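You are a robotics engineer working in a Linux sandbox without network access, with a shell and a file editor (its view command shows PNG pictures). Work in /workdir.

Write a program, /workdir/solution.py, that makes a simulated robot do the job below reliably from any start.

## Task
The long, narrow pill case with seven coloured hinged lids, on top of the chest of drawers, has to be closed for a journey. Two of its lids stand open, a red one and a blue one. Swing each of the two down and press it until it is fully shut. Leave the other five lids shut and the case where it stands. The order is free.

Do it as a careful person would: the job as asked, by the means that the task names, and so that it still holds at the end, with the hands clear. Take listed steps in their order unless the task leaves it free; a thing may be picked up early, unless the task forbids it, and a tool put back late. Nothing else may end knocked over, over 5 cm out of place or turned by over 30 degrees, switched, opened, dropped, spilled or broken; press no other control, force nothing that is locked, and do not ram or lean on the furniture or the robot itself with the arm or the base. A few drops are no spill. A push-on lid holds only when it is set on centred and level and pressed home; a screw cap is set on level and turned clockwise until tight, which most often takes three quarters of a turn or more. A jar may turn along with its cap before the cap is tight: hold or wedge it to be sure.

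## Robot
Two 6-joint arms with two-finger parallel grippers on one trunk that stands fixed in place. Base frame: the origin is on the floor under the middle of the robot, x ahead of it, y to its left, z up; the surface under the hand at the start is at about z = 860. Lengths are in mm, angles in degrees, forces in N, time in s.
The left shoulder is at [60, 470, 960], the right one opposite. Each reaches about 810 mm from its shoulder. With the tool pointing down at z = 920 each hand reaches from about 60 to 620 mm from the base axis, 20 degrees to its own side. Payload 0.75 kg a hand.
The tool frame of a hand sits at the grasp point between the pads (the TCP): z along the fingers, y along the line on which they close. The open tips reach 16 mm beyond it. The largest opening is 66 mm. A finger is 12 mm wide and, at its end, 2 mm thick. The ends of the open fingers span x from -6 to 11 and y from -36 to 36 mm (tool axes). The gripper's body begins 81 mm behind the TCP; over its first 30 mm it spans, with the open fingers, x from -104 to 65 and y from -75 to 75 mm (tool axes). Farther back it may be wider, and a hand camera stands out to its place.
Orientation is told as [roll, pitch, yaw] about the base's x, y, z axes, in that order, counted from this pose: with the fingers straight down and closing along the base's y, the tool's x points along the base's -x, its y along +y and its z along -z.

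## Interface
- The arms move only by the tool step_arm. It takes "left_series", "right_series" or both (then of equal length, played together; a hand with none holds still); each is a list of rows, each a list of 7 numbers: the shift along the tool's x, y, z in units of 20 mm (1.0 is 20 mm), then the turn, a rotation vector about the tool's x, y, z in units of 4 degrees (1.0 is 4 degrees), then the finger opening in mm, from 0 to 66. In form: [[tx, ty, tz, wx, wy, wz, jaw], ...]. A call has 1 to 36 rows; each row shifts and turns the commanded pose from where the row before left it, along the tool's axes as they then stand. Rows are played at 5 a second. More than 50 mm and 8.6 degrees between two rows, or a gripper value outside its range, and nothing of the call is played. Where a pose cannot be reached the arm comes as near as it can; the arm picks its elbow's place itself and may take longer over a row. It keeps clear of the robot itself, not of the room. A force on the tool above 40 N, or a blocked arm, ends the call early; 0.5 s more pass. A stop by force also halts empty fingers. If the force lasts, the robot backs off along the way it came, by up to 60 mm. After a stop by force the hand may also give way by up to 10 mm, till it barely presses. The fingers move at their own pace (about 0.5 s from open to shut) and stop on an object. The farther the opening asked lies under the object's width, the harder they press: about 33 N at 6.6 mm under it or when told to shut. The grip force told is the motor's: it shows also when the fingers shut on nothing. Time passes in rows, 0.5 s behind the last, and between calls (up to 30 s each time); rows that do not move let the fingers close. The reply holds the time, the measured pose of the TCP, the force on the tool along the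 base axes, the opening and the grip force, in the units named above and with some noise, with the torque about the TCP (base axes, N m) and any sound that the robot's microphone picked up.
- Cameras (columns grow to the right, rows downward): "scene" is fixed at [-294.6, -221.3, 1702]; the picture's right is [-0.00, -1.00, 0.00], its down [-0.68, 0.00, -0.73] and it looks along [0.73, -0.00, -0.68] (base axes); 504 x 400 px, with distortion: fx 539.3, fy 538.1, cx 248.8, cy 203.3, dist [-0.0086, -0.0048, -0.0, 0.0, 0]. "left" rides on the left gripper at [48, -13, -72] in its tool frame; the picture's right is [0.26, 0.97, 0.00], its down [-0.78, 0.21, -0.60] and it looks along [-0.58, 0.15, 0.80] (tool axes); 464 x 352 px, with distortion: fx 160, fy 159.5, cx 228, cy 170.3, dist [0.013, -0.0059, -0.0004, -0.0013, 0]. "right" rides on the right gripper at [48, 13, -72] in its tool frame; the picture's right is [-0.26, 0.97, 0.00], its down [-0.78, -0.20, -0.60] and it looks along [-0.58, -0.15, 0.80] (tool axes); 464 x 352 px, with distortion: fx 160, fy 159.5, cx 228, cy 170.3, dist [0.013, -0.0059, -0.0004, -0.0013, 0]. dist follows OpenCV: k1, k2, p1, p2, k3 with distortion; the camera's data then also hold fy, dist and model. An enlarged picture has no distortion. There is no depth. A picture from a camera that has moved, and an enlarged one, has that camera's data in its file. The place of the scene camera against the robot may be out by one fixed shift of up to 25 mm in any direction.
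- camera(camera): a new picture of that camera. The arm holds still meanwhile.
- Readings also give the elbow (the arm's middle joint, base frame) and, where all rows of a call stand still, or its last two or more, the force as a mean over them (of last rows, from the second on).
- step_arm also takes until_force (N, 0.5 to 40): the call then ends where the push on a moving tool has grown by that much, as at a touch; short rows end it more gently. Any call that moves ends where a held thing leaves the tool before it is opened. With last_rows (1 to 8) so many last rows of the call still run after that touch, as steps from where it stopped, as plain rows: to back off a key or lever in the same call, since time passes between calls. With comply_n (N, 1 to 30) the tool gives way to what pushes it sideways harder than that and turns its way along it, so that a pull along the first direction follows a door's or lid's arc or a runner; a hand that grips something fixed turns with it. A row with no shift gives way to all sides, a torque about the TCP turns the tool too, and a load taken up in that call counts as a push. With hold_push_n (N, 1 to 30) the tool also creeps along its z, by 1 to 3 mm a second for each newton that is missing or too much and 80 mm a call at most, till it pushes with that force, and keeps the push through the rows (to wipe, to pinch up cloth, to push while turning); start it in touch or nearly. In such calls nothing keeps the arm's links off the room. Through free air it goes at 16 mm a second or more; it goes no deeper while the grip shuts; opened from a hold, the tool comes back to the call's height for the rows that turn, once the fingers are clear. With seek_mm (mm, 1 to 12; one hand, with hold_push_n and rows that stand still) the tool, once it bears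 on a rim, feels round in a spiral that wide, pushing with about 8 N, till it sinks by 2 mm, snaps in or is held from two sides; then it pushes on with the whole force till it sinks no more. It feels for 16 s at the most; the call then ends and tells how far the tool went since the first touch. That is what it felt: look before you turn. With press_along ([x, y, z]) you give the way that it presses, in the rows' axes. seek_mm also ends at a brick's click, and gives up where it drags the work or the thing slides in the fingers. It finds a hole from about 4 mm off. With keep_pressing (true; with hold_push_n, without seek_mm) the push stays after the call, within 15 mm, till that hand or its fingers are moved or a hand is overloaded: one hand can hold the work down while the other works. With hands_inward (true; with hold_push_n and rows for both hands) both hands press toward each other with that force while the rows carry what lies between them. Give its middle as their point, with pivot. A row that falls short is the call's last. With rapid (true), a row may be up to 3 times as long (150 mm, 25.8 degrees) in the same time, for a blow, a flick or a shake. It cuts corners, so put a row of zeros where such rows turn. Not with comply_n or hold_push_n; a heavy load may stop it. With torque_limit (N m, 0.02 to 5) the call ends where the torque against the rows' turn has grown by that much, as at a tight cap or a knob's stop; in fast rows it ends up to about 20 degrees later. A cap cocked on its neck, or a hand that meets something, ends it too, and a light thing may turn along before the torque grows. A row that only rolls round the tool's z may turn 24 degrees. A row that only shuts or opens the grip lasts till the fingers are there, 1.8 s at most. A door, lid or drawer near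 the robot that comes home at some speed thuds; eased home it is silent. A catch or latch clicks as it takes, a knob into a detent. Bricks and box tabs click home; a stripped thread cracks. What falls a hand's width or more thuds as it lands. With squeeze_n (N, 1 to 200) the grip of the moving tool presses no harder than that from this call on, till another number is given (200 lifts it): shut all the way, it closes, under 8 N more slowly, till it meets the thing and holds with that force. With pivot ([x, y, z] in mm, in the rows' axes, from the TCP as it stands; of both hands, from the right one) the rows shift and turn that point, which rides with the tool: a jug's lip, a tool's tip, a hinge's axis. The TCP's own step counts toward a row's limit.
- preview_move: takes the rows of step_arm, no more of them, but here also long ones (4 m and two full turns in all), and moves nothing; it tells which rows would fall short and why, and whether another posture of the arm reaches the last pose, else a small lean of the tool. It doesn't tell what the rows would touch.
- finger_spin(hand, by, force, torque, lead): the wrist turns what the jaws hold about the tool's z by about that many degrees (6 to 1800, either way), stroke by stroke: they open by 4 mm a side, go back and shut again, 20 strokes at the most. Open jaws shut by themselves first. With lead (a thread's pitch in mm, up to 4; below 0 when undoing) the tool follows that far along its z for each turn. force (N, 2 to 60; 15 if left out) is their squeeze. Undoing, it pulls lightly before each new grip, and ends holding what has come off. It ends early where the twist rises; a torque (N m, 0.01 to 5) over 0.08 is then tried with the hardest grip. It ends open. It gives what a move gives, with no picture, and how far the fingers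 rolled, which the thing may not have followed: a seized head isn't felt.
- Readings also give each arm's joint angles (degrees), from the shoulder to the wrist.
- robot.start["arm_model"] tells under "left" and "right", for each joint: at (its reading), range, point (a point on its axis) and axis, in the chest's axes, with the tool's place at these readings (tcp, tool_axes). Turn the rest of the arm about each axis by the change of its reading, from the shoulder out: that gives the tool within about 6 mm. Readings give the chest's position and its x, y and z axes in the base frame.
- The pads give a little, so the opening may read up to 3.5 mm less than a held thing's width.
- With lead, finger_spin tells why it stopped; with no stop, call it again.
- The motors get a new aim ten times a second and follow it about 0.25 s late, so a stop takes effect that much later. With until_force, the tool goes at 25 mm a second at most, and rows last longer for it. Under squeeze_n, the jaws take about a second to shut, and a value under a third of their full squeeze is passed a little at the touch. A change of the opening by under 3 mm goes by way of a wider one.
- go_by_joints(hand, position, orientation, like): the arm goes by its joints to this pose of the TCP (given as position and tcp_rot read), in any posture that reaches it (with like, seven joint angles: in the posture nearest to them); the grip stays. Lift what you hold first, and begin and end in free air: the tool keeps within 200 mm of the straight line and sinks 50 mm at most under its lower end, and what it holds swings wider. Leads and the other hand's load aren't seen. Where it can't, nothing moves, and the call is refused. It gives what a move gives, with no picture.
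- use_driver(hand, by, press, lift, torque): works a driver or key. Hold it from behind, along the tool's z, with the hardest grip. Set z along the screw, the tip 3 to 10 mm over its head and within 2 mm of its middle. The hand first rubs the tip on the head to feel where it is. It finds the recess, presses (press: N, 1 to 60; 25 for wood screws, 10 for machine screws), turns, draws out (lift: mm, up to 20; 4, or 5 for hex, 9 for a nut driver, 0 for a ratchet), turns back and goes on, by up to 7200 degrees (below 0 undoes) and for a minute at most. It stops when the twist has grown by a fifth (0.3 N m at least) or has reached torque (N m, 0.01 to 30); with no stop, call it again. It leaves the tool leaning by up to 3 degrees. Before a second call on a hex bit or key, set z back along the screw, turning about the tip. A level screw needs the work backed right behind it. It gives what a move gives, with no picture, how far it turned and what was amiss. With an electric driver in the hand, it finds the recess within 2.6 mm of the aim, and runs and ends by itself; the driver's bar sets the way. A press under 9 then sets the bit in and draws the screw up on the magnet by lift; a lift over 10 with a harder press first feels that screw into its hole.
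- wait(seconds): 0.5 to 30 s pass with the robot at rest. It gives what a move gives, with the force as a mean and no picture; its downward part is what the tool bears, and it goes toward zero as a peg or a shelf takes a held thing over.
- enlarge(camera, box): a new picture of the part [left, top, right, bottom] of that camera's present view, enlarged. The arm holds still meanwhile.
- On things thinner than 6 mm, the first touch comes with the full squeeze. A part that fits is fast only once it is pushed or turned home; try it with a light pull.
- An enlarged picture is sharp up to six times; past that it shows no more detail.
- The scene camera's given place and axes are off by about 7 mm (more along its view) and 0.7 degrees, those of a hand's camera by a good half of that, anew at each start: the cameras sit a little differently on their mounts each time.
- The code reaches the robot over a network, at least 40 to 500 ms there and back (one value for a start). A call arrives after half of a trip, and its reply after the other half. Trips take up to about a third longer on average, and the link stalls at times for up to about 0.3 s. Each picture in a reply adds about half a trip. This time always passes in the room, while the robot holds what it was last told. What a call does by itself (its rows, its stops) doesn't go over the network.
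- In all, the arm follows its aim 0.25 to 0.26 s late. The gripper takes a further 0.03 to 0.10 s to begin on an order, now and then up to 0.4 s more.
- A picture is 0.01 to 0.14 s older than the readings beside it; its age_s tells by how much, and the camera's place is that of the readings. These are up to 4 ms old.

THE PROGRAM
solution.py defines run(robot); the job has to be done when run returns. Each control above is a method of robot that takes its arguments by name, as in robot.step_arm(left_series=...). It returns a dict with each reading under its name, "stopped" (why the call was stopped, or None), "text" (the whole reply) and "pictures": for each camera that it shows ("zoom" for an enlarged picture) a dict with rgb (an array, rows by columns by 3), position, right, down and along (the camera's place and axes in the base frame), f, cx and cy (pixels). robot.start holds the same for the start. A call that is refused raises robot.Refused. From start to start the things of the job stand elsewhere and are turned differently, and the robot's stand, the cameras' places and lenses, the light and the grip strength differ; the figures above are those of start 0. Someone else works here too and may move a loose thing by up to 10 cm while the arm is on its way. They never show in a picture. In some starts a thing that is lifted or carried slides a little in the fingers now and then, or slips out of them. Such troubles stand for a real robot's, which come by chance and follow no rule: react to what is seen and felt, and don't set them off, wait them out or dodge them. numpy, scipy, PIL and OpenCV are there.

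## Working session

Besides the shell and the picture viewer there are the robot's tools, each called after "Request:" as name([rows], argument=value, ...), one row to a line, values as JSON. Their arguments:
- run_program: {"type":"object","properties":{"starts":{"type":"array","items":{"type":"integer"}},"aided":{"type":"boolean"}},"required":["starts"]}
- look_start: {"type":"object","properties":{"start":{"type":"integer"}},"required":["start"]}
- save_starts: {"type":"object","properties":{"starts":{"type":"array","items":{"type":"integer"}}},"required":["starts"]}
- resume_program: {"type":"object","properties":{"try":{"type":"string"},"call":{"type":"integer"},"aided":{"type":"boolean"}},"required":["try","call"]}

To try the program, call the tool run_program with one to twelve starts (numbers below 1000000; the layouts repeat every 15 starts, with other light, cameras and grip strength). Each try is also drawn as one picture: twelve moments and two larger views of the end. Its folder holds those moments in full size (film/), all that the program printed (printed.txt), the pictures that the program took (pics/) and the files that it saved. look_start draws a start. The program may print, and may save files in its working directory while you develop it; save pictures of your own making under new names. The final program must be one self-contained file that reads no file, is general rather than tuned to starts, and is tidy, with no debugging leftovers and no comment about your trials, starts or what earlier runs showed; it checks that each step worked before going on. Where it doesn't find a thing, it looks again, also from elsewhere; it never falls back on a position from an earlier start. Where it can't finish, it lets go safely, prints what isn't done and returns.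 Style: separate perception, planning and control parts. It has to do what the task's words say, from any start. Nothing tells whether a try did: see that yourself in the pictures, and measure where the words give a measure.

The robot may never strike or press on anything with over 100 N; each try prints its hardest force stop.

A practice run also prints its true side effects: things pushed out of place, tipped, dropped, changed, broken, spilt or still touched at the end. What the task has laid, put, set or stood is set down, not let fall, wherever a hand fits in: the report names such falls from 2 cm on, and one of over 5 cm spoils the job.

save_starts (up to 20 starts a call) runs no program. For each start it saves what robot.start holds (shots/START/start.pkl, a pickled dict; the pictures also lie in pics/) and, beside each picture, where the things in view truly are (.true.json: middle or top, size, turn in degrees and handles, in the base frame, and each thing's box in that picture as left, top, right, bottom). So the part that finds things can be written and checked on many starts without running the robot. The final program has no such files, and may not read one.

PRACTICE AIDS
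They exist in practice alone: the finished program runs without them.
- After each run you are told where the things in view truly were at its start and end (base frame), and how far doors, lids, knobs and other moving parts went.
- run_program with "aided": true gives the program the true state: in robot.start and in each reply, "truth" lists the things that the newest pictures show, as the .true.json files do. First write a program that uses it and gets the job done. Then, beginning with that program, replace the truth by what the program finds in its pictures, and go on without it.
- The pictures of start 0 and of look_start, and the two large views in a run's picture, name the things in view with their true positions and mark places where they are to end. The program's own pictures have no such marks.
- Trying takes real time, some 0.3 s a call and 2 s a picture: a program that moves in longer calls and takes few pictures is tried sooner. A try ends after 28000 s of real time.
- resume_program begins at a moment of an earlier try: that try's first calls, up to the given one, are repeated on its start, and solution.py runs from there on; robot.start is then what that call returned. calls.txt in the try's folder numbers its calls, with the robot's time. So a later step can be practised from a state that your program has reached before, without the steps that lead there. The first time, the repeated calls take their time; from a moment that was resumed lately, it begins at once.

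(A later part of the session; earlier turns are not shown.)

```bash
cd /workdir; cat src/a_head.py src/b_geometry.py src/c_perception.py
```

```text
"""Shut the two open lids of a weekly pill case.

The hand cameras find the case and map the free space round it.  For each open lid a
posture is chosen that keeps the arm clear of the things nearby; the shut fingers go
down behind the lid, swing it over its hinge and press it home.  Lengths are in mm.
"""
from dataclasses import dataclass

import cv2
import numpy as np
from scipy import ndimage
from scipy.optimize import least_squares
from scipy.spatial.transform import Rotation

UP = np.array([0.0, 0.0, 1.0])
TOOL_DOWN = np.diag([-1.0, 1.0, -1.0])   # tool axes at roll = pitch = yaw = 0
SURFACE_Z = 860.0                        # top of the chest of drawers


# ======================================================================================
# Geometry: poses, the arm and the hand
# ======================================================================================

def unit(v):
    return v / np.maximum(np.linalg.norm(v, axis=-1, keepdims=True), 1e-9)


def dot(a, b):
    return np.sum(a * b, axis=-1)


def turn(axis, angle):
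    return Rotation.from_rotvec(axis * np.asarray(angle)[..., None]).as_matrix()


def turn_z(angle):
    return turn(UP, angle)


def turned(vector, axis, angle):
    """A vector that is square to a unit axis, turned about it."""
    return np.cos(angle)[..., None] * vector + np.sin(angle)[..., None] * np.cross(axis, vector)


def angle_between(R1, R2):
    return Rotation.from_matrix(R1.T @ R2).magnitude()


def wrap(angle):
    return (angle + np.pi) % (2 * np.pi) - np.pi


@dataclass
class Pose:
    """A frame, or a stack of frames: axes are the columns of R, the origin is p."""
    R: np.ndarray
    p: np.ndarray

    def __matmul__(self, other):
        return Pose(self.R @ other.R, self.p + (self.R @ other.p[..., None])[..., 0])

    def __getitem__(self, index):
        return Pose(self.R[index], self.p[index])

    def inverse(self):
        Rt = np.swapaxes(self.R, -1, -2)
        return Pose(Rt, -(Rt @ self.p[..., None])[..., 0])

    def place(self, points):
        """Points given in this frame, told in the parent frame."""
        return points @ np.swapaxes(self.R, -1, -2) + self.p[..., None, :]

    def shifted(self, shift):
        p = self.p + shift
        return Pose(np.broadcast_to(self.R, p.shape + (3,)).copy(), p)


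def attitude(direction, yaw):
    """Tool axes for fingers that point along direction, turned by yaw about it."""
    axis = np.cross(-UP, direction)
    tilt = np.arctan2(np.linalg.norm(axis, axis=-1), -direction[..., 2])
    return turn(unit(axis), tilt) @ turn_z(yaw) @ TOOL_DOWN


def yaw_of(R):
    """The yaw that attitude() takes to give these axes."""
    flat = attitude(R[..., 2], np.zeros(R.shape[:-2]))
    return np.arctan2(dot(R[..., 1], flat[..., 0]), dot(R[..., 1], flat[..., 1]))


FINGERTIP = np.array([2.5, 0.0, 16.0])   # middle of the shut fingers' end, tool axes
FINGER_LENGTH = 71.0                     # from the end to the widest place
FINGER_END = np.array([5.5, 2.0])        # half sizes of the shut pair along x and y ...
FINGER_ROOT = np.array([27.0, 26.0])     # ... and at its widest place
JAW_OPEN = 66.0


def fingertip(tool):
    return tool.p + tool.R @ FINGERTIP


def finger_section(back):
    return FINGER_END + (FINGER_ROOT - FINGER_END) * np.clip(back / FINGER_LENGTH, 0, 1)


def finger_corners(back, jaw=0.0):
    """Corners of the fingers' cross-section, that far back from their end."""
    half = finger_section(back)
    return np.array([FINGERTIP + [sx * half[0], sy * (half[1] + jaw / 2), -back]
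                     for sx in (-1, 1) for sy in (-1, 1)])


def hand_spheres(side, jaw):
    """Centres (tool axes) and radii of balls that together cover the hand."""
    balls = []
    for back in (3, 12, 22, 34, 46, 58, 71, 85):
        radius = 2.0 + 0.12 * back
        for corner in finger_corners(back, jaw):
            inward = np.sign(corner - FINGERTIP) * [0.7 * radius, 0.7 * radius, 0]
            balls.append([*(corner - inward), radius])
    for y in np.linspace(-66, 66, 7):                                # the fingers' rail
        balls += [[x, y, -89, 17] for x in (-24, -5, 14)]
    balls.append([55, -14 * side, -85, 14])                          # hand camera
    balls += [[-14, 0, -120, 35], [-52, 0, -130, 20]]                # motor and bracket
    balls += [[x, y, z, 21] for x, z in ((-77, -123), (-96, -116)) for y in (-11, 11)]
    balls += [[0, 0, z, 38] for z in (-150, -175, -200)]             # wrist
    balls = np.array(balls)
    return balls[:, :3], balls[:, 3]


class Arm:
    """Closed-form kinematics of one arm, elbow up, built from the robot's own model."""

    STRETCH_RESERVE = 14.0
    LINK_RADIUS = 34.0

    def __init__(self, name, start):
        model = start["arm_model"][name]
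        points = np.array(model["point"])
        self.name = name
        self.side = 1 if name == "left" else -1
        self.shoulder = np.array(start["chest position"]) + points[1]
        self.upper = np.linalg.norm(points[3] - points[1])
        self.fore = np.linalg.norm(points[5] - points[3])
        self.hand = np.linalg.norm(np.array(model["tcp"]) - points[5])
        moving = [0, 1, 3, 4, 5, 6]
        tool = Pose(np.array(model["tool_axes"]).T, np.array(start["chest position"]) + model["tcp"])
        zero = np.radians(model["at"])[moving] - self.solve(tool)[0]
        zero[[0, 3, 4, 5]] = 0.0
        self.limits = np.radians(model["range"])[moving] - zero[:, None]
        self.limits[4, 0] = 0.15       # the wrist stays bent one way, off its singular posture

    def solve(self, tool):
        """Joint angles, elbow and wrist for tool poses."""
        along = tool.R[..., 2]
        wrist = tool.p - self.hand * along
        span = wrist - self.shoulder
        length = np.linalg.norm(span, axis=-1)
        outward = unit(span * [1, 1, 0])
        opening = (self.upper ** 2 + length ** 2 - self.fore ** 2) / (2 * self.upper * length)
        rise = np.arcsin(span[..., 2] / length) + np.arccos(np.clip(opening, -1, 1))
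        upper = np.cos(rise)[..., None] * outward + np.sin(rise)[..., None] * UP
        elbow = self.shoulder + self.upper * upper
        fore = unit(wrist - elbow)
        hinge, bend = np.cross(UP, outward), unit(np.cross(fore, along))
        joints = np.stack([
            np.arctan2(outward[..., 1], outward[..., 0]),
            np.pi / 2 - rise,
            np.arccos(np.clip(dot(upper, fore), -1, 1)),
            np.arctan2(dot(np.cross(hinge, bend), fore), dot(hinge, bend)),
            np.arccos(np.clip(dot(fore, along), -1, 1)),
            np.arctan2(dot(np.cross(bend, tool.R[..., 1]), along), dot(bend, tool.R[..., 1])),
        ], axis=-1)
        return joints, elbow, wrist

    def tool_at(self, joints):
        """Tool poses for joint angles."""
        swing, dip, elbow, twist, bend, roll = np.moveaxis(joints, -1, 0)
        hinge = turned(np.array([0.0, 1.0, 0.0]), UP, swing)
        upper = turned(UP, hinge, dip)
        fore = turned(upper, hinge, elbow)
        across = turned(hinge, fore, twist)
        along = turned(fore, across, bend)
        closing = turned(across, along, roll)
        return Pose(np.stack([np.cross(closing, along), closing, along], axis=-1),
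                    self.shoulder + self.upper * upper + self.fore * fore + self.hand * along)

    def reaches(self, tool, reserve=1.0):
        """Whether poses lie within the arm's stretch and its joints' ranges, with a reserve."""
        joints, _, wrist = self.solve(tool)
        margin = reserve * np.radians([10, 4, 4, 20, 6, 20])
        inside = (joints > self.limits[:, 0] + margin) & (joints < self.limits[:, 1] - margin)
        stretch = np.linalg.norm(wrist - self.shoulder, axis=-1)
        longest = self.upper + self.fore - max(reserve * self.STRETCH_RESERVE, 3.0)
        return inside.all(axis=-1) & (stretch < longest) & (stretch > 200)

    def spheres(self, tool, jaw):
        """Centres (base frame) and radii of balls that cover the hand and the forearm."""
        centres, radii = hand_spheres(self.side, jaw)
        _, elbow, wrist = self.solve(tool)
        share = np.linspace(0.1, 1.0, 9)[:, None]
        forearm = wrist[..., None, :] + share * (elbow - wrist)[..., None, :]
        return (np.concatenate([tool.place(centres), forearm], axis=-2),
                np.concatenate([radii, np.full(len(share), self.LINK_RADIUS)]))

    def path(self, start, end, step=24.0, swing=np.radians(6)):
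        """Poses along the straight way, rolling the way round that the last joint allows."""
        joints = self.solve(start)[0], self.solve(end)[0]
        roll = (joints[1][0] - joints[1][5]) - (joints[0][0] - joints[0][5])
        yaw = yaw_of(start.R)
        roll += wrap(yaw_of(end.R) - yaw - roll)
        lean = np.arccos(np.clip(start.R[:, 2] @ end.R[:, 2], -1, 1))
        count = int(np.ceil(max(np.linalg.norm(end.p - start.p) / step,
                                1.1 * np.hypot(roll, lean) / swing, 1)))
        share = np.arange(1, count + 1) / count
        along = unit(start.R[:, 2] + share[:, None] * (end.R[:, 2] - start.R[:, 2]))
        return Pose(attitude(along, yaw + share * roll), start.p + share[:, None] * (end.p - start.p))


# ======================================================================================
# Perception: pictures, the pill case, the fingertips and the free space
# ======================================================================================

# The case's frame has its origin on the surface under the case's middle, x along the
# row from the red lid to the purple one, y toward the hinges and z up.
LID_NAMES = ("red", "orange", "yellow", "green", "blue", "indigo", "purple")
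LID_HUES = (0, 28, 47, 125, 198, 249, 296)
LID_SATURATIONS = (0.60, 0.68, 0.62, 0.35, 0.40, 0.35, 0.35)    # at a lid's rim
HUE_RANGES = ((-14, 13), (-11, 9), (-10, 16), (-35, 30), (-25, 22), (-22, 21), (-24, 30))
TASK_LIDS = (0, 4)
OTHER_LIDS = (1, 2, 3, 5, 6)
LID_PITCH, LID_WIDTH, LID_LENGTH = 26.0, 24.0, 42.0
LID_TOP, LID_BOTTOM = 1.75, 0.0          # the lid's two faces, from the hinge's height
TAB_WIDTH, TAB_LENGTH, TAB_BOTTOM = 14.0, 3.4, -0.6
HINGE_Y, HINGE_Z = 21.0, 23.0
LID_WIDEST = np.radians(125)
WOOD = np.array([1.0, 0.745, 0.49])      # the surface's colour under neutral light


def lid_frame(lid, angle):
    """A lid's frame in the case's: origin on the hinge, the lid lies along -y."""
    return Pose(Rotation.from_rotvec([-angle, 0, 0]).as_matrix(),
                np.array([(lid - 3) * LID_PITCH, HINGE_Y, HINGE_Z]))


def box_corners(xs, ys, zs):
    return np.array([[x, y, z] for x in xs for y in ys for z in zs], float)


LID_BOX = box_corners((-LID_WIDTH / 2, LID_WIDTH / 2), (-LID_LENGTH, 0), (LID_BOTTOM, LID_TOP))
CASE_BOX = box_corners((-92, 92), (-21, 21), (0, HINGE_Z + LID_BOTTOM))
CASE_OUTLINE = np.vstack([box_corners((-92, 92), (-25, 21), (0, 25)),
                          box_corners((-92, 40), (38,), (66,))])


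def ramp(value, low, high):
    return np.clip((value - low) / (high - low), 0, 1)


def sample(image, pixels):
    """The image's values at pixels (..., 2); zero outside it."""
    flat = np.nan_to_num(pixels.reshape(-1, 2), nan=-9.0)
    values = ndimage.map_coordinates(image, [flat[:, 1], flat[:, 0]], order=1, prefilter=False)
    return values.reshape(pixels.shape[:-1])


class Picture:
    """One picture, with its camera's pose as the robot tells it."""

    def __init__(self, data, balance=None):
        self.rgb = np.asarray(data["rgb"], np.float32)
        self.size = np.array(self.rgb.shape[1::-1])
        self.focal = np.array([data["f"], data.get("fy", data["f"])])
        self.centre = np.array([data["cx"], data["cy"]])
        self.distortion = np.asarray(data.get("dist", np.zeros(5)), float)
        axes = np.stack([data["right"], data["down"], data["along"]], axis=1)
        self.camera = Pose(Rotation.from_matrix(axes).as_matrix(), np.array(data["position"], float))
        self.balance = self.white_balance() if balance is None else balance
        self.smooth = cv2.GaussianBlur(self.rgb, (0, 0), 0.6) * self.balance
        self.hue, self.saturation, self.value = cv2.split(cv2.cvtColor(self.smooth, cv2.COLOR_RGB2HSV))

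    def white_balance(self):
        """Gains that give the wood in view its usual colour."""
        r, g, b = np.log(cv2.blur(self.rgb, (5, 5))[::3, ::3].reshape(-1, 3).T + 1)
        wood = (r - g > 0.2) & (r - g < 0.45) & (g - b > 0.27) & (g - b < 0.65) & (g > np.log(30))
        if wood.sum() < 200:
            return np.ones(3, np.float32)
        seen = np.exp([np.median((r - g)[wood]), 0.0, np.median((b - g)[wood])])
        return (WOOD / WOOD[1] / seen).astype(np.float32)

    def project(self, points, camera=None):
        """Pixels of points in the camera's parent frame; NaN for those far out of view."""
        local = (camera or self.camera).inverse().place(points.reshape(-1, 3))
        x, y = (local[:, :2] / np.maximum(local[:, 2:], 1e-6)).T
        r2 = np.where(x * x + y * y < 4.0, x * x + y * y, np.nan)
        k1, k2, p1, p2, k3 = self.distortion
        radial = 1 + r2 * (k1 + r2 * (k2 + r2 * k3))
        bent = np.stack([x * radial + 2 * p1 * x * y + p2 * (r2 + 2 * x * x),
                         y * radial + p1 * (r2 + 2 * y * y) + 2 * p2 * x * y], axis=-1)
        return (bent * self.focal + self.centre).reshape(points.shape[:-1] + (2,))

    def inside(self, pixels, margin=0.0):
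        return ((pixels >= margin) & (pixels <= self.size - 1 - margin)).all(axis=-1)

    def lid_colour(self, lid):
        """How much each pixel has that lid's colour, from 0 to 1."""
        off = (self.hue - LID_HUES[lid] + 180) % 360 - 180
        low, high = HUE_RANGES[lid]
        rim = LID_SATURATIONS[lid]
        return (ramp(off, low - 3, low + 3) * ramp(-off, -high - 3, -high + 3)
                * ramp(self.saturation, rim - 0.1, rim + 0.1) * ramp(self.value, 22, 36))


def spot_case(picture):
    """Rough pose of the case from the row of its shut lids' colours, or None."""
    cell = 3.0
    xs, ys = np.arange(150, 800, cell), np.arange(-600, 600, cell)
    level = np.stack(np.meshgrid(xs, ys, [SURFACE_Z + HINGE_Z], indexing="ij"), axis=-1)[:, :, 0]
    pixels = picture.project(level)
    maps = {}
    for lid in OTHER_LIDS:
        colour = cv2.morphologyEx(sample(picture.lid_colour(lid), pixels), cv2.MORPH_CLOSE, np.ones((5, 5)))
        maps[lid] = np.sqrt(cv2.GaussianBlur(colour, (0, 0), 11 / cell))
    near = cv2.dilate((maps[3] + maps[2] + maps[5] > 0.45).astype(np.uint8), np.ones((37, 37), np.uint8))
    places = np.argwhere(near[::2, ::2]) * 2
    if not len(places):
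        return None
    best_score, best = 2.3, None
    for yaw in np.radians(np.arange(0, 360, 4)):
        row = np.array([np.cos(yaw), np.sin(yaw)]) * LID_PITCH / cell
        score = 0.0
        for lid in OTHER_LIDS:
            i, j = np.clip(np.rint(places + (lid - 3) * row), 0, [len(xs) - 1, len(ys) - 1]).astype(int).T
            score = score + maps[lid][i, j]
        if score.max() > best_score:
            i, j = places[score.argmax()]
            best_score, best = score.max(), Pose(turn_z(yaw), np.array([xs[i], ys[j], SURFACE_Z]))
    return best


def lid_rim(lid, angles, eye):
    """Points on a lid's outline as seen from eye, and their outward ways (lid's frame)."""
    half, tab = LID_WIDTH / 2, TAB_WIDTH / 2
    along = -np.linspace(4, LID_LENGTH - 4, 8)
    rim = [(side * half, y, side, 0) for side in (-1, 1) for y in along]
    rim += [(x, 0, 0, 1) for x in np.linspace(-9, 9, 7)]
    rim += [(x, -LID_LENGTH - TAB_LENGTH, 0, -1) for x in np.linspace(2.5 - tab, tab - 2.5, 5)]
    rim += [(side * (half + tab) / 2, -LID_LENGTH, 0, -1) for side in (-1, 1)]
    rim = np.array(rim)
    points = np.column_stack([rim[:, :2], np.zeros(len(rim))])
    outward = np.column_stack([rim[:, 2:], np.zeros(len(rim))])
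    sight = lid_frame(lid, angles[lid]).inverse().place(eye[None])[0] - points
    flank_shows = dot(sight, outward) > 0
    for side in (-1, 1):                   # a neighbour level with it covers the flank
        if 0 <= lid + side < 7 and abs(angles[lid + side] - angles[lid]) < 0.1:
            flank_shows &= outward[:, 0] != side
    on_tab = points[:, 1] < -LID_LENGTH
    points[:, 2] = np.where(flank_shows == (sight[:, 2] > 0), np.where(on_tab, TAB_BOTTOM, LID_BOTTOM), LID_TOP)
    return points, outward


def blocked(points, eye, corners):
    """Whether the lines from points to eye pass through a box that lies along the axes."""
    way = eye - points
    way = np.where(np.abs(way) < 1e-9, 1e-9, way)
    ends = (np.stack([corners.min(axis=0), corners.max(axis=0)])[:, None] - points) / way
    return np.maximum(ends.min(axis=0).max(axis=1), 0.004) < np.minimum(ends.max(axis=0).min(axis=1), 1)


def hidden_by_case(points, eye, angles, own_lid):
    """Whether the case's body or another lid hides these points (case's frame)."""
    hidden = blocked(points, eye, CASE_BOX * [0.99, 0.95, 0.97])
    for lid, angle in enumerate(angles):
        if lid != own_lid and angle > 0.1:
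            into = lid_frame(lid, angle).inverse()
            hidden |= blocked(into.place(points), into.place(eye[None])[0], LID_BOX * [1.15, 1.12, 2])
    return hidden


@dataclass
class Sighting:
    """The case as one picture shows it."""
    picture: Picture
    case: Pose             # in the base frame, going by the camera's told pose
    angles: np.ndarray     # how far each lid stands open
    support: np.ndarray    # share of each lid's outline that was found
    spread: np.ndarray     # uncertainty of each lid's angle

    @property
    def camera(self):
        """The camera in the case's frame."""
        return self.case.inverse() @ self.picture.camera

    def levelled(self):
        """The case's pose once the camera is turned so that the case lies flat."""
        up = self.case.R[:, 2]
        level = turn(unit(np.cross(up, UP)), np.arccos(min(up[2], 1.0)))
        eye = self.picture.camera.p
        return Pose(level @ self.case.R, eye + level @ (self.case.p - eye))

    def trustworthy(self):
        """Whether enough of the case was found, and in a pose that it can have."""
        return (np.sum(self.support[list(OTHER_LIDS)] > 0.55) >= 3 and self.case.R[2, 2] > np.cos(np.radians(10))
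                and abs(self.levelled().p[2] - SURFACE_Z) < 40)

    def shows_angle(self, lid):
        return self.support[lid] > 0.5 and self.spread[lid] < np.radians(2.5)

    def shows_shut(self, lid, clicked):
        """Whether a lid is seen to be down; without its catch's click it has to lie quite flat."""
        return self.support[lid] > 0.4 and self.angles[lid] < np.radians(10 if clicked else 2.5)


def case_box(picture, case):
    """The part of the picture that holds the case, or None."""
    pixels = picture.project(case.place(CASE_OUTLINE))
    pixels = pixels[np.isfinite(pixels).all(axis=-1)]
    if not len(pixels):
        return None
    low = np.maximum(pixels.min(axis=0) - 16, 0).astype(int)
    high = np.minimum(pixels.max(axis=0) + 16, picture.size).astype(int)
    return [*low.tolist(), *high.tolist()] if (high - low > 30).all() else None


def upright(sightings):
    """The case's mean pose on the surface."""
    poses = [sighting.levelled() for sighting in sightings]
    x, y, _ = np.mean([pose.p for pose in poses], axis=0)
    row = np.sum([pose.R[:, 0] for pose in poses], axis=0)
    return Pose(turn_z(np.arctan2(row[1], row[0])), np.array([x, y, SURFACE_Z]))


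def has_moved(case, sighting):
    """Whether the case is seen farther from this pose than the readings' errors explain."""
    now = upright([sighting])
    return np.linalg.norm(now.p - case.p) > 45 or angle_between(now.R, case.R) > np.radians(12)


def lid_angles(sightings):
    """The lids' angles that several sightings agree on."""
    angles = np.zeros(7)
    for lid in TASK_LIDS:
        clear = [sighting for sighting in sightings if sighting.shows_angle(lid)]
        angles[lid] = np.median([sighting.angles[lid] for sighting in clear or sightings])
    return angles


class CaseFitter:
    """Fits the case's pose and its lids' angles to the outlines of the lids' colours."""

    def __init__(self, picture):
        self.picture = picture
        self.plain_colours = [picture.lid_colour(lid) for lid in range(7)]
        self.colours = list(self.plain_colours)
        self.finger = (picture.value < 0.42 * np.percentile(picture.value, 80)) & (picture.saturation < 0.3)
        self.finger = self.finger.astype(np.float32)

    def fit(self, guess, leeway, tilt_leeway=np.radians(4)):
        """leeway (mm) and tilt_leeway tell how far the guess may be out."""
        case, angles = guess, np.zeros(7)
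        sigma = np.array([max(leeway, 3.0)] * 3 + [tilt_leeway] * 3 + [1.0, 1.0]) * 1.5
        for lid in OTHER_LIDS:
            self.colours[lid] = self.without_lettering(case, lid, leeway)
        stages = [(r, OTHER_LIDS) for r in (20, 14, 9, 6, 4) if r < 2 * leeway or r == 4]
        stages += [(r, range(7)) for r in (4, 3, 2.5)]
        searched = False
        for reach, lids in stages:
            if len(lids) == 7 and not searched:
                for lid in TASK_LIDS:
                    angles[lid] = self.best_angle(case, lid)
                searched = True
            edges = self.find_edges(case, angles, lids, reach)
            if len(edges[0]) < 12:
                return None
            for _ in range(3):
                case, angles, misfit, spread = self.improve(guess, sigma, case, angles, edges, reach)
        support = np.bincount(edges[0][np.abs(misfit) < 1.0], minlength=7) / 30.0
        return Sighting(self.picture, case, angles, support, spread)

    def without_lettering(self, case, lid, leeway):
        """A shut lid's colour near its expected place, with the white letters filled in."""
        picture, colour = self.picture, self.plain_colours[lid]
        corners = (case @ lid_frame(lid, 0)).place(LID_BOX)
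        pixels = picture.project(corners)
        if not np.isfinite(pixels).all():
            return np.zeros_like(colour)
        scale = picture.focal[0] / ((corners.mean(axis=0) - picture.camera.p) @ picture.camera.R[:, 2])
        outside = np.ones(colour.shape, np.uint8)
        cv2.fillConvexPoly(outside, cv2.convexHull(np.rint(pixels).astype(np.int32)), 0)
        distance = cv2.distanceTransform(outside, cv2.DIST_L2, 3) / scale
        colour = colour * (distance < 6 + 1.5 * leeway)
        gap = np.ones((2 * int(1.5 * scale + 0.7) + 1,) * 2, np.uint8)
        count, labels = cv2.connectedComponents(cv2.dilate((colour > 0.5).astype(np.uint8), gap))
        if count < 2:
            return colour
        share = np.bincount(labels.ravel(), (colour / (1 + distance)).ravel())[1:]
        patch = cv2.findNonZero(((labels == 1 + share.argmax()) & (colour > 0.5)).astype(np.uint8))
        filled = cv2.fillConvexPoly(np.zeros(colour.shape, np.uint8), cv2.convexHull(patch), 1)
        core = cv2.distanceTransform(filled, cv2.DIST_L2, 3) > max(1.8 * scale, 1.2)
        return np.maximum(colour * (labels == 1 + share.argmax()), core).astype(np.float32)

    def best_angle(self, case, lid):
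        """The opening at which the lid's outline holds the most of its colour."""
        colour = self.colours[lid]
        places = np.array([[x, -y, 0.8] for x in np.linspace(-10.5, 10.5, 6) for y in np.linspace(2, 41, 14)])
        trials = np.radians(np.arange(0, 127, 2.0))
        pixels = np.stack([self.picture.project((case @ lid_frame(lid, a)).place(places)) for a in trials])
        covered = sample(colour, pixels).mean(axis=1)
        length = np.linalg.norm(pixels[:, 13] - pixels[:, 0], axis=-1)
        across = np.linalg.norm(pixels[:, 77] - pixels[:, 7], axis=-1)
        extent = np.nan_to_num(np.sqrt(length * across))
        return trials[np.argmax((covered - 0.3) * extent)]

    def find_edges(self, case, angles, lids, reach):
        """Look across the expected outlines, reach mm either way, for where each colour ends."""
        picture = self.picture
        eye = case.inverse().place(picture.camera.p[None])[0]
        found = []
        for lid in lids:
            points, outward = lid_rim(lid, angles, eye)
            frame = lid_frame(lid, angles[lid])
            free = ~hidden_by_case(frame.place(points), eye, angles, lid)
            placed = (case @ frame).place
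            pixels = picture.project(placed(points))
            tangent = unit(picture.project(placed(points + np.cross(UP, outward))) - pixels)
            step = picture.project(placed(points + outward)) - pixels
            normal = tangent[:, ::-1] * [1, -1]
            normal *= np.sign(dot(normal, step))[:, None]
            scale = picture.focal[0] / ((placed(points) - picture.camera.p) @ picture.camera.R[:, 2])
            offsets = np.arange(-reach - 2.0, reach + 3.01, 0.25)
            line = pixels[:, None] + (offsets * scale[:, None])[..., None] * normal[:, None]
            profile = np.cumsum(sample(self.colours[lid], line), axis=1)
            inner = (profile[:, 6:-12] - profile[:, :-18]) / 6
            outer = (profile[:, 18:] - profile[:, 6:-12]) / 12
            where = offsets[6:-12] + 0.125
            contrast = inner - outer
            pick = np.argmax(contrast * (1 - 0.3 * (where / reach) ** 2), axis=1)
            edge = pixels + (where[pick] * scale)[:, None] * normal
            if reach <= 3:
                edge = self.sharpen(edge, normal, scale)
            beyond = edge + 1.5 * scale[:, None] * normal
            good = (free & (contrast[np.arange(len(pick)), pick] > 0.3) & (np.abs(where[pick]) < reach)
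                    & picture.inside(beyond, 2) & (sample(self.finger, beyond) < 0.5))
            found.append([x[good] for x in (np.full(len(points), lid), points, edge, normal / scale[:, None])])
        return [np.concatenate(part) for part in zip(*found)]

    def sharpen(self, edge, normal, scale):
        """Move edge points to where the colour is half way between its two sides."""
        window = np.maximum(1.2 * scale, 2.0)
        line = edge[:, None] + (np.linspace(-1, 1, 13) * window[:, None])[..., None] * normal[:, None]
        colour = np.stack([sample(self.picture.rgb[..., c], line) for c in range(3)], axis=-1)
        colour -= colour.mean(axis=-1, keepdims=True)
        change = (colour[:, 0] - colour[:, -1])[:, None]
        share = dot(colour - colour[:, -1:], change) / np.maximum(dot(change, change), 1.0)
        return edge + ((2 * np.clip(share, 0, 1).mean(axis=1) - 1) * window)[:, None] * normal

    def improve(self, guess, sigma, case, angles, edges, reach):
        """One robust Gauss-Newton step; also gives the misfits (mm) and the angles' spread."""
        lids, points, pixels, normals = edges

        def moved(change):
            opened = angles.copy()
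            opened[list(TASK_LIDS)] += change[6:]
            return case @ Pose(Rotation.from_rotvec(change[3:6]).as_matrix(), change[:3]), opened

        def misfit(change):
            pose, opened = moved(change)
            frames = Pose(Rotation.from_rotvec(np.outer(-opened, [1, 0, 0])).as_matrix(),
                          np.array([lid_frame(lid, 0).p for lid in range(7)]))[lids]
            placed = pose.place(frames.place(points[:, None])[:, 0])
            return np.nan_to_num(dot(self.picture.project(placed) - pixels, normals))

        nudges = np.diag([0.1] * 3 + [1e-3] * 5)
        now = misfit(np.zeros(8))
        slopes = np.stack([(misfit(n) - now) / n.sum() for n in nudges], axis=1)
        weight = (3.0 / reach) ** 2 / (1 + (now / (0.3 * reach)) ** 2)
        drift = guess.inverse() @ case
        drift = np.concatenate([drift.p, Rotation.from_matrix(drift.R).as_rotvec(), [0, 0]])
        stiffness = slopes.T @ (weight[:, None] * slopes) + np.diag(sigma ** -2)
        change = -np.linalg.solve(stiffness, slopes.T @ (weight * now) + drift / sigma ** 2)
        spread = np.zeros(7)
        spread[list(TASK_LIDS)] = np.sqrt(np.diag(np.linalg.inv(stiffness))[6:])
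        return *moved(change), misfit(change), spread
```

```bash
cd /workdir; cat src/d_space.py src/e_planning.py
```

```text
class HandCamera:
    """How a camera sits on its hand, and what it can see from there."""

    def __init__(self, data, tool):
        self.lens = Picture(data)
        self.told = tool.inverse() @ self.lens.camera
        self.mount = self.told
        self.calibrated = False

    def sees(self, points, jaw, margin=12.0):
        """Whether points (tool frame) lie in the picture and clear of the fingers."""
        seen = self.lens.inside(self.lens.project(points, self.mount), margin)
        ray = points - self.mount.p
        ray = ray / np.maximum(ray[..., 2:], 1e-3)
        for back in np.arange(0, FINGER_LENGTH, 10):
            x, y, _ = np.moveaxis(self.mount.p - FINGERTIP + ray * (FINGERTIP[2] - back - self.mount.p[2]), -1, 0)
            half_x, width = finger_section(back)
            seen &= (np.abs(x) > half_x + 6) | (np.abs(np.abs(y) - (jaw + width) / 2) > width / 2 + 6)
        return seen

    def calibrate(self, pictures):
        """Correct the mount by where the open fingers' tips show in these pictures."""
        brightest = np.max([p.value / np.percentile(p.value, 80) for p in pictures], axis=0)
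        corners = FINGERTIP + np.array([[FINGER_END[0], side * (JAW_OPEN / 2 + 0.5), 0] for side in (-1, 1)])
        seen = []
        for expected, inward in zip(self.lens.project(corners, self.told), (0.5, -0.5)):
            left, top = np.rint(expected).astype(int) - 24
            patch = cv2.resize(brightest[top:top + 49, left:left + 49], None, fx=4, fy=4)
            labels, _ = ndimage.label(patch <= np.interp(0.4, (0, 1), np.percentile(patch, (8, 80))))
            finger = (np.argwhere(labels == 1 + np.bincount(labels.ravel())[1:].argmax())[:, ::-1] - 1.5) / 4
            seen.append(finger[np.argmax(finger @ [inward, -1.0])] + [left, top])
        fit = least_squares(lambda shift: (self.lens.project(corners, self.told.shifted(shift)) - seen).ravel(),
                            np.zeros(3))
        if np.linalg.norm(fit.x) < 20 and np.abs(fit.fun).max() < 2.5:
            self.mount, self.calibrated = self.told.shifted(fit.x), True


@dataclass
class View:
    """One picture laid out on the surface's grid."""
    eye: np.ndarray        # the camera's place, in cells
    reach: np.ndarray      # down to which level the line of sight to each cell is free
    covered: np.ndarray    # cells that some thing other than the case hides


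def disc(radius):
    return cv2.getStructuringElement(cv2.MORPH_ELLIPSE, (2 * radius + 1,) * 2)


class Surroundings:
    """How high things may stand round the case.

    Wherever a camera sees the bare surface or the case, its line of sight is free, and so
    is the room above that line.  What no such line has cleared counts as taken.
    """

    CELL = 4.0
    HALF_SIDE = 340.0
    LEVELS = 62              # nothing on the chest is taken to be higher
    HANDLE_LEVELS = 22       # up to here things may jut out over the bare surface

    def __init__(self, case):
        self.case = case
        ticks = np.arange(-self.HALF_SIDE, self.HALF_SIDE + 1, self.CELL)
        self.ground = case.p + np.stack(np.meshgrid(ticks, ticks, [0.0], indexing="ij"), axis=-1)[:, :, 0]
        self.surface = self.heights = self.room = None

    def cells(self, points):
        return (points - self.ground[0, 0]) / self.CELL

    def bare_wood(self, picture, pixels):
        """Which cells show wood, and which show something else that is neither black nor a glare."""
        shown = picture.inside(pixels, 1)
        r, g, b = (np.log(sample(picture.smooth[..., c], pixels) + 2) for c in range(3))
        warm, yellow = r - g, g - b
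        usual = (shown & (np.linalg.norm(self.ground - self.case.p, axis=-1) < 150)
                 & (np.abs(warm - 0.3) < 0.15) & (np.abs(yellow - 0.43) < 0.22))
        if usual.sum() < 100:
            return np.zeros_like(shown), np.zeros_like(shown)
        warm, yellow = warm - np.median(warm[usual]), yellow - np.median(yellow[usual])
        shade = np.median(g[usual]) - g
        deepen = np.clip(shade, 0, 1)                    # shadows deepen the wood's colour
        wood = (warm > -0.08) & (warm < 0.08 + 0.12 * deepen) & (yellow > -0.11) & (yellow < 0.10 + 0.16 * deepen)
        lit = shown & (shade < 1)
        return ndimage.binary_opening(lit & wood, np.ones((3, 3))), lit & ~wood & (shade > -0.05)

    def view_of(self, sighting):
        camera = self.case @ sighting.camera
        eye = self.cells(camera.p)
        bare, other = self.bare_wood(sighting.picture, sighting.picture.project(self.ground, camera))
        boxes = []
        for lid in range(7):
            frame = lid_frame(lid, sighting.angles[lid])
            boxes.append((lid, CASE_BOX * [1 / 6, 1.1, 1.1] + frame.p * [1, 0, 0]))
            boxes += [(lid, frame.place(LID_BOX * [1.1, 0.3, 1] - [0, along, 0])) for along in (0, 11, 22, 33)]
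        reach = np.full(bare.shape, self.LEVELS, np.uint8)
        behind_case = np.zeros(bare.shape, np.uint8)
        for lid, box in sorted(boxes, key=lambda item: item[1][:, 2].max()):
            cells = self.cells(self.case.place(box))
            cast = eye + (cells - eye) * (eye[2] / (eye[2] - cells[:, 2:]))
            outline = cv2.convexHull(np.rint(cast[:, 1::-1] * 16).astype(np.int32))
            cv2.fillConvexPoly(behind_case, outline, 1, shift=4)
            if sighting.support[lid] > 0.45:
                cv2.fillConvexPoly(reach, outline, int(cells[:, 2].max()), shift=4)
        reach = cv2.erode(reach, disc(1))
        reach[bare & (reach == self.LEVELS)] = 0
        return View(eye, reach, other & (cv2.dilate(behind_case, disc(3)) == 0))

    def along_sight(self, layer, eye, level, border=0, downward=False):
        """Carry a map of the surface up the lines of sight to a level, or that level's map down."""
        scale = (eye[2] / max(eye[2] - level - 0.5, 1e-3)) ** (-1 if downward else 1)
        warp = np.array([[scale, 0, (1 - scale) * eye[1]], [0, scale, (1 - scale) * eye[0]]])
        return cv2.warpAffine(layer, warp, layer.shape[::-1], borderValue=border,
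                              flags=cv2.INTER_NEAREST | cv2.WARP_INVERSE_MAP)

    def carve(self, sightings):
        """Work out the heights, and the distance from every place to the nearest thing."""
        cleared = np.array([[self.along_sight(view.reach, view.eye, level, self.LEVELS) <= level
                             for level in range(self.LEVELS)] for view in map(self.view_of, sightings)])
        cleared = np.moveaxis(cleared, 1, -1)
        free = cleared.any(axis=0)
        self.surface = cleared[..., 0].sum(axis=0) >= 3
        free[self.before_the_edge(cleared[..., 0].sum(axis=0) >= 2) | self.under_the_case()] = True
        taken = (~np.logical_or.accumulate(free, axis=-1)).astype(np.uint8)
        taken = cv2.morphologyEx(taken, cv2.MORPH_OPEN, disc(2))
        jutting = cv2.dilate(taken, disc(3))
        jutting[..., :self.HANDLE_LEVELS] = cv2.dilate(taken[..., 5], disc(9))[..., None]
        taken = (jutting > 0) & ~free
        self.heights = np.where(taken.any(axis=-1), self.LEVELS - taken[..., ::-1].argmax(axis=-1), 0)
        solid = np.arange(self.LEVELS + 18) < self.heights[..., None]
        self.room = self.CELL * np.where(solid, 0.5 - ndimage.distance_transform_edt(solid),
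                                         ndimage.distance_transform_edt(~solid) - 0.5)

    def before_the_edge(self, bare):
        """Cells between the robot and the surface's front edge."""
        first = bare.argmax(axis=0)
        farthest = np.percentile(first[bare.any(axis=0)], 80) if bare.any() else 0
        return np.arange(len(bare))[:, None] < np.minimum(ndimage.grey_opening(first, 31), farthest) + 2

    def under_the_case(self):
        x, y, _ = np.moveaxis(self.case.inverse().place(self.ground), -1, 0)
        under = (np.abs(x) < 99) & (np.abs(y) < 29)
        for lid in TASK_LIDS:
            under |= (np.abs(x - (lid - 3) * LID_PITCH) < 17) & (y > 0) & (y < 43)
        return under

    def distance(self, points):
        """From points to the nearest thing; below zero inside it."""
        cells = (self.cells(points) - [0, 0, 0.5]).reshape(-1, 3)
        return ndimage.map_coordinates(self.room, cells.T, order=1, mode="nearest").reshape(points.shape[:-1])

    def unexplained(self, sighting, camera, jaw):
        """Area (square mm) near the case that is hidden although nothing known stands in the way."""
        view = self.view_of(sighting)
        heights = cv2.dilate(self.heights.astype(np.uint8), disc(2))
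        known = np.any([self.along_sight(heights, view.eye, level, downward=True) > level
                        for level in range(0, self.LEVELS, 2)], axis=0)
        tool = self.case @ sighting.camera @ camera.mount.inverse()
        watched = (camera.sees(tool.inverse().place(self.ground), jaw) & self.surface
                   & (np.linalg.norm(self.ground - self.case.p, axis=-1) < 230))
        return ndimage.binary_opening(view.covered & watched & ~known, np.ones((3, 3))).sum() * self.CELL ** 2


# ======================================================================================
# Planning: where to look from, and how to stroke a lid shut
# ======================================================================================

SAFE_Z = SURFACE_Z + 255.0               # above this the hand passes over everything
PRESS_RADIUS = 32.0                      # from the hinge to where the lid is pressed
SURVEY_OFFSETS = ((0, 200), (0, -200), (-190, 0), (90, 0))     # of the camera from the case
SURVEY_HEIGHT = 330.0


def tool_with_tip(R, tip):
    return Pose(R, np.zeros(3)).shifted(tip - R @ FINGERTIP)


def parking_pose(arm):
    return Pose(TOOL_DOWN, np.array([260.0, 430.0 * arm.side, SAFE_Z + 25]))


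def pose_overhead(arm, tool):
    """The nearest pose in reach at the safe height with the tool's present axes, or None."""
    inward = unit((arm.shoulder - tool.p) * [1, 1, 0])
    rise = max(SAFE_Z + 5 - fingertip(tool)[2], 0.0)
    options = tool.shifted(rise * UP + np.arange(0, 260, 20)[:, None] * inward)
    good = np.flatnonzero(arm.reaches(options, reserve=0.5))
    return options[good[0]] if len(good) else None


def route(arm, start, end):
    """Poses to pass on a way at the safe height, so that all of it is in reach."""
    outward = unit((end.p - arm.shoulder) * [1, 1, 0])
    hub = np.append((arm.shoulder + 330 * outward)[:2], SAFE_Z + 25)
    hubs = [Pose(attitude(-UP, np.array(yaw_of(tool.R))), hub) for tool in (start, end)]
    for stops in ([end], hubs[:1] + [end], hubs[1:] + [end], hubs + [end]):
        legs = [arm.path(a, b) for a, b in zip([start] + stops, stops)]
        if all(arm.reaches(leg, reserve=0.3).all() for leg in legs):
            return stops
    return [parking_pose(arm), end]


def viewpoint(arm, camera, wish, subject, seed=0):
    """A pose at the safe height whose camera is near wish and sees all of subject, and its cost."""
    rng = np.random.default_rng(seed)
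    count, middle = 40000, subject.mean(axis=0)
    place = np.column_stack([wish[:2] + rng.uniform(-220, 220, (count, 2)), rng.uniform(15, 50, count) + SAFE_Z])
    along = unit(unit(middle - place) + rng.normal(0, 0.4, (count, 3)))
    tools = Pose(attitude(along, rng.uniform(-np.pi, np.pi, count)), place)
    tools = tools[arm.reaches(tools) & (along[:, 2] < -0.7)]
    tools = tools[camera.sees(tools.inverse().place(subject), JAW_OPEN, margin=25).all(axis=-1)]
    centres, radii = arm.spheres(tools, JAW_OPEN)
    tools = tools[((centres[..., 2] - radii).min(axis=-1) > SAFE_Z)
                  & ((centres[..., 0] + radii).max(axis=-1) < middle[0] + 130)
                  & (np.abs(centres[..., 1]) + radii < np.abs(arm.shoulder[1]) + 50).all(axis=-1)]
    if not len(tools.p):
        return None, np.inf
    ring = np.array([[r * np.cos(a), r * np.sin(a), 0] for r in (90, 170, 250) for a in np.arange(16) * np.pi / 8])
    shown = camera.sees(tools.inverse().place(ring + [*middle[:2], SURFACE_Z]), JAW_OPEN).mean(axis=-1)
    cost = np.linalg.norm((tools @ camera.mount).p - wish, axis=-1) + 250 * (1 - shown)
    return tools[cost.argmin()], cost.min()


class Bearing:
    """Turns true tool poses on the map into the readings at which the hand takes them."""

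    def __init__(self, frame=Pose(np.eye(3), np.zeros(3)), twist=np.eye(3)):
        self.frame, self.twist = frame, twist

    @classmethod
    def taken_from(cls, sighting, camera, map_case):
        """The bearing that holds near the posture from which the hand camera saw the case."""
        case = sighting.levelled()
        true = case @ sighting.camera @ camera.mount.inverse()
        read = sighting.picture.camera @ camera.told.inverse()
        return cls((case @ map_case.inverse()).shifted(read.p - true.p), read.R @ true.R.T)

    def __call__(self, tool):
        placed = self.frame @ tool
        return Pose(self.twist @ placed.R, placed.p)


@dataclass
class Fit:
    """Where the fingertip is put behind the open lid."""
    gap: float             # between the fingers and the lid's back
    depth: float           # under the lid's top edge
    aside: float           # off the lid's middle, along the row
    cost: float            # of making do with this


FITS = (Fit(8, 15, 0, 0),) + tuple(Fit(gap, depth, aside, cost + abs(aside))
                                   for gap, depth, cost in ((5, 11, 20), (3.5, 9, 60)) for aside in (0, -7, 7))


@dataclass
class Stroke:
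    """How one lid is to be shut; the tool keeps the same axes throughout."""
    entry: Pose            # at the safe height
    lookout: Pose          # close to the lid, with the case in view
    fit: Fit


class StrokePlanner:
    """Chooses the posture that shuts a lid with the most room to spare."""

    FINGER_ROOM, BODY_ROOM, APPROACH_ROOM = 12.0, 26.0, 36.0

    def __init__(self, arm, camera, surroundings, bearing, angles, lid):
        self.arm, self.camera, self.surroundings, self.bearing = arm, camera, surroundings, bearing
        self.case, self.angles, self.lid = surroundings.case, angles, lid
        self.hinge = self.case @ lid_frame(lid, 0.0)

    def plan(self, seed=0):
        """The best stroke, or None; another seed favours other postures."""
        R, cost = self.postures()
        cost = cost + np.random.default_rng(seed).uniform(0, 30 if seed else 1, len(cost))
        options = []
        for fit in FITS:
            tools = self.way(R, fit)[:, [0, 1, 3, 6, -2, -1]]
            good = np.flatnonzero(self.in_reach(tools).all(axis=-1))
            total = fit.cost + cost[good] + self.crowding(tools[good], self.FINGER_ROOM, self.BODY_ROOM)
            options += [(total[i], fit, tools[good[i]]) for i in np.argsort(total)[:30]]
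        best_cost, best = np.inf, None
        for cost, fit, tools in sorted(options, key=lambda option: option[0]):
            if cost >= best_cost:
                break
            lookout, lookout_cost = self.lookout(tools[0], tools[-1])
            entry, entry_cost = self.entry(lookout) if lookout else (None, np.inf)
            if cost + lookout_cost + entry_cost < best_cost:
                best_cost, best = cost + lookout_cost + entry_cost, Stroke(entry, lookout, fit)
        return best

    def postures(self):
        """Tool axes to choose from, and how awkward each is for pushing the lid."""
        tilt, side, yaw = np.radians([(tilt, side, yaw) for tilt in range(0, 46, 5)
                                      for side in range(0, 360, 15 if tilt > 6 else 45 if tilt else 360)
                                      for yaw in range(0, 360, 15)]).T
        along = np.stack([np.sin(tilt) * np.cos(side), np.sin(tilt) * np.sin(side), -np.cos(tilt)], axis=-1)
        R = self.case.R @ attitude(along, yaw)
        edges = (finger_corners(30) - finger_corners(0)) @ np.swapaxes(self.case.R.T @ R, -1, -2)
        overhang = np.degrees(np.arctan2(-edges[..., 1], edges[..., 2]).max(axis=-1))
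        cost = 0.5 * np.degrees(tilt) + 0.15 * np.maximum(overhang - 24, 0) ** 2
        good = self.arm.reaches(self.bearing(tool_with_tip(R, self.hinge.p + 30 * UP)))
        return R[good], cost[good]

    def way(self, R, fit):
        """Tool poses for each posture: above the start, behind the lid, round the hinge, home, drawn back."""
        angle = max(self.angles[self.lid], np.radians(20))
        in_case = self.case.R.T @ R
        arc = np.linspace(min(angle + np.radians(35), np.radians(110)), np.radians(16), 8)
        swing = (PRESS_RADIUS + 1) * np.column_stack([0 * arc, -np.cos(arc), np.sin(arc)])
        swing = np.tile(swing, (len(R), 1, 1))
        if angle > np.radians(70):
            _, lean, height = lid_frame(self.lid, angle).R @ [0, -LID_LENGTH - TAB_LENGTH, LID_TOP]
            flanks = np.concatenate([finger_corners(back) for back in range(40)]) - FINGERTIP
            flanks = flanks @ np.swapaxes(in_case, -1, -2)
            bulge = np.where(flanks[..., 2] < fit.depth, -flanks[..., 1], 0).max(axis=-1)
            start = np.column_stack(np.broadcast_arrays(fit.aside, max(lean, 0) + fit.gap + bulge, height - fit.depth))
            top = height - fit.depth + 4         # rising at first keeps the lid's edge from jamming
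            rise = start[:, None] + np.linspace(0, 1, 5)[:, None] * ([0, 2, top] - start[:, None])
            arc = np.linspace(np.radians(80), np.radians(16), 6)
            radius = np.linspace(top, PRESS_RADIUS + 1, len(arc))[:, None]
            fall = radius * np.column_stack([0 * arc, -np.cos(arc), np.sin(arc)])
            swing = np.concatenate([rise, np.tile(fall, (len(R), 1, 1))], axis=1)
        home = np.tile([0, -PRESS_RADIUS, LID_TOP], (len(R), 1, 1))
        along = in_case[:, None, :, 2]
        tips = np.concatenate([swing[:, :1] - 45 * along, swing, home, home - 70 * along], axis=1)
        return tool_with_tip(R[:, None], self.hinge.place(tips))

    def in_reach(self, tools):
        return self.arm.reaches(self.bearing(tools), reserve=1.3)

    def gaps(self, tools):
        """For each ball of the arm, the distance to the nearest thing or other open lid."""
        centres, radii = self.arm.spheres(tools, 0.0)
        distance = self.surroundings.distance(centres)
        for lid in TASK_LIDS:
            if lid != self.lid and self.angles[lid] > np.radians(15):
                local = (self.case @ lid_frame(lid, self.angles[lid])).inverse().place(centres)
                distance = np.minimum(distance, np.linalg.norm(local - np.clip(local, *LID_BOX[[0, -1]]), axis=-1))
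        return distance - radii, radii

    def crowding(self, tools, finger_room, body_room):
        """The cost of coming nearer to things than wished, along each row of poses."""
        gaps, radii = self.gaps(tools)
        wished = np.interp(radii, (6, 17), (finger_room, body_room))
        short = np.maximum(wished - gaps.min(axis=-2), 0) ** 2
        return short[..., radii < 13].max(axis=-1) + 0.5 * short[..., radii >= 13].max(axis=-1) + short.mean(axis=-1)

    def lids_shown(self, tools):
        """Which lids the hand camera sees from these poses."""
        marks = np.array([[[(lid - 3) * LID_PITCH, y, HINGE_Z] for y in (-HINGE_Y, HINGE_Y)] for lid in range(7)])
        seen = self.camera.sees(tools.inverse().place(self.case.place(marks.reshape(-1, 3))), 0.0, margin=16)
        return seen.reshape(-1, 7, 2).all(axis=-1)

    def cheapest(self, tools, cost, goals):
        """Of these poses the best, counting the room on the straight ways to the goals."""
        order = np.argsort(cost)[:60]
        tools, cost = tools[order], cost[order]
        if not len(cost):
            return None, np.inf
        share = np.linspace(0, 0.8, 5)[:, None]
        for goal in goals:
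            ways = tools[:, None].shifted(share * (goal.p - tools.p[:, None]))
            cost = cost + 0.3 * self.crowding(ways, 0.6 * self.APPROACH_ROOM, self.APPROACH_ROOM) / len(goals)
            cost = np.where(self.in_reach(ways).all(axis=-1), cost, np.inf)
        return (tools[cost.argmin()] if np.isfinite(cost.min()) else None), cost.min()

    def lookout(self, hover, leave):
        across = np.arange(-120, 121, 15)
        shifts = np.array([[x, y, z] for x in across for y in across for z in (85, 105, 125, 150)], float)
        tools = tool_with_tip(hover.R, self.hinge.p + shifts)
        shown = self.lids_shown(tools)
        count = shown[:, OTHER_LIDS].sum(axis=-1)
        good = (count >= 3) & shown[:, self.lid] & self.in_reach(tools)
        cost = 6.0 * (5 - count) + 0.2 * np.linalg.norm(tools.p - hover.p, axis=-1)
        return self.cheapest(tools[good], cost[good], (hover, leave))

    def entry(self, lookout):
        across = np.arange(-240, 241, 30)
        rise = SAFE_Z + 5 - fingertip(lookout)[2]
        tools = lookout.shifted(np.array([[x, y, rise] for x in across for y in across]))
        good = self.in_reach(tools)
        count = self.lids_shown(tools)[:, OTHER_LIDS].sum(axis=-1)
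        cost = 10.0 * (count < 4) + 0.08 * np.linalg.norm((tools.p - lookout.p)[:, :2], axis=-1)
        return self.cheapest(tools[good], cost[good], (lookout,))
```

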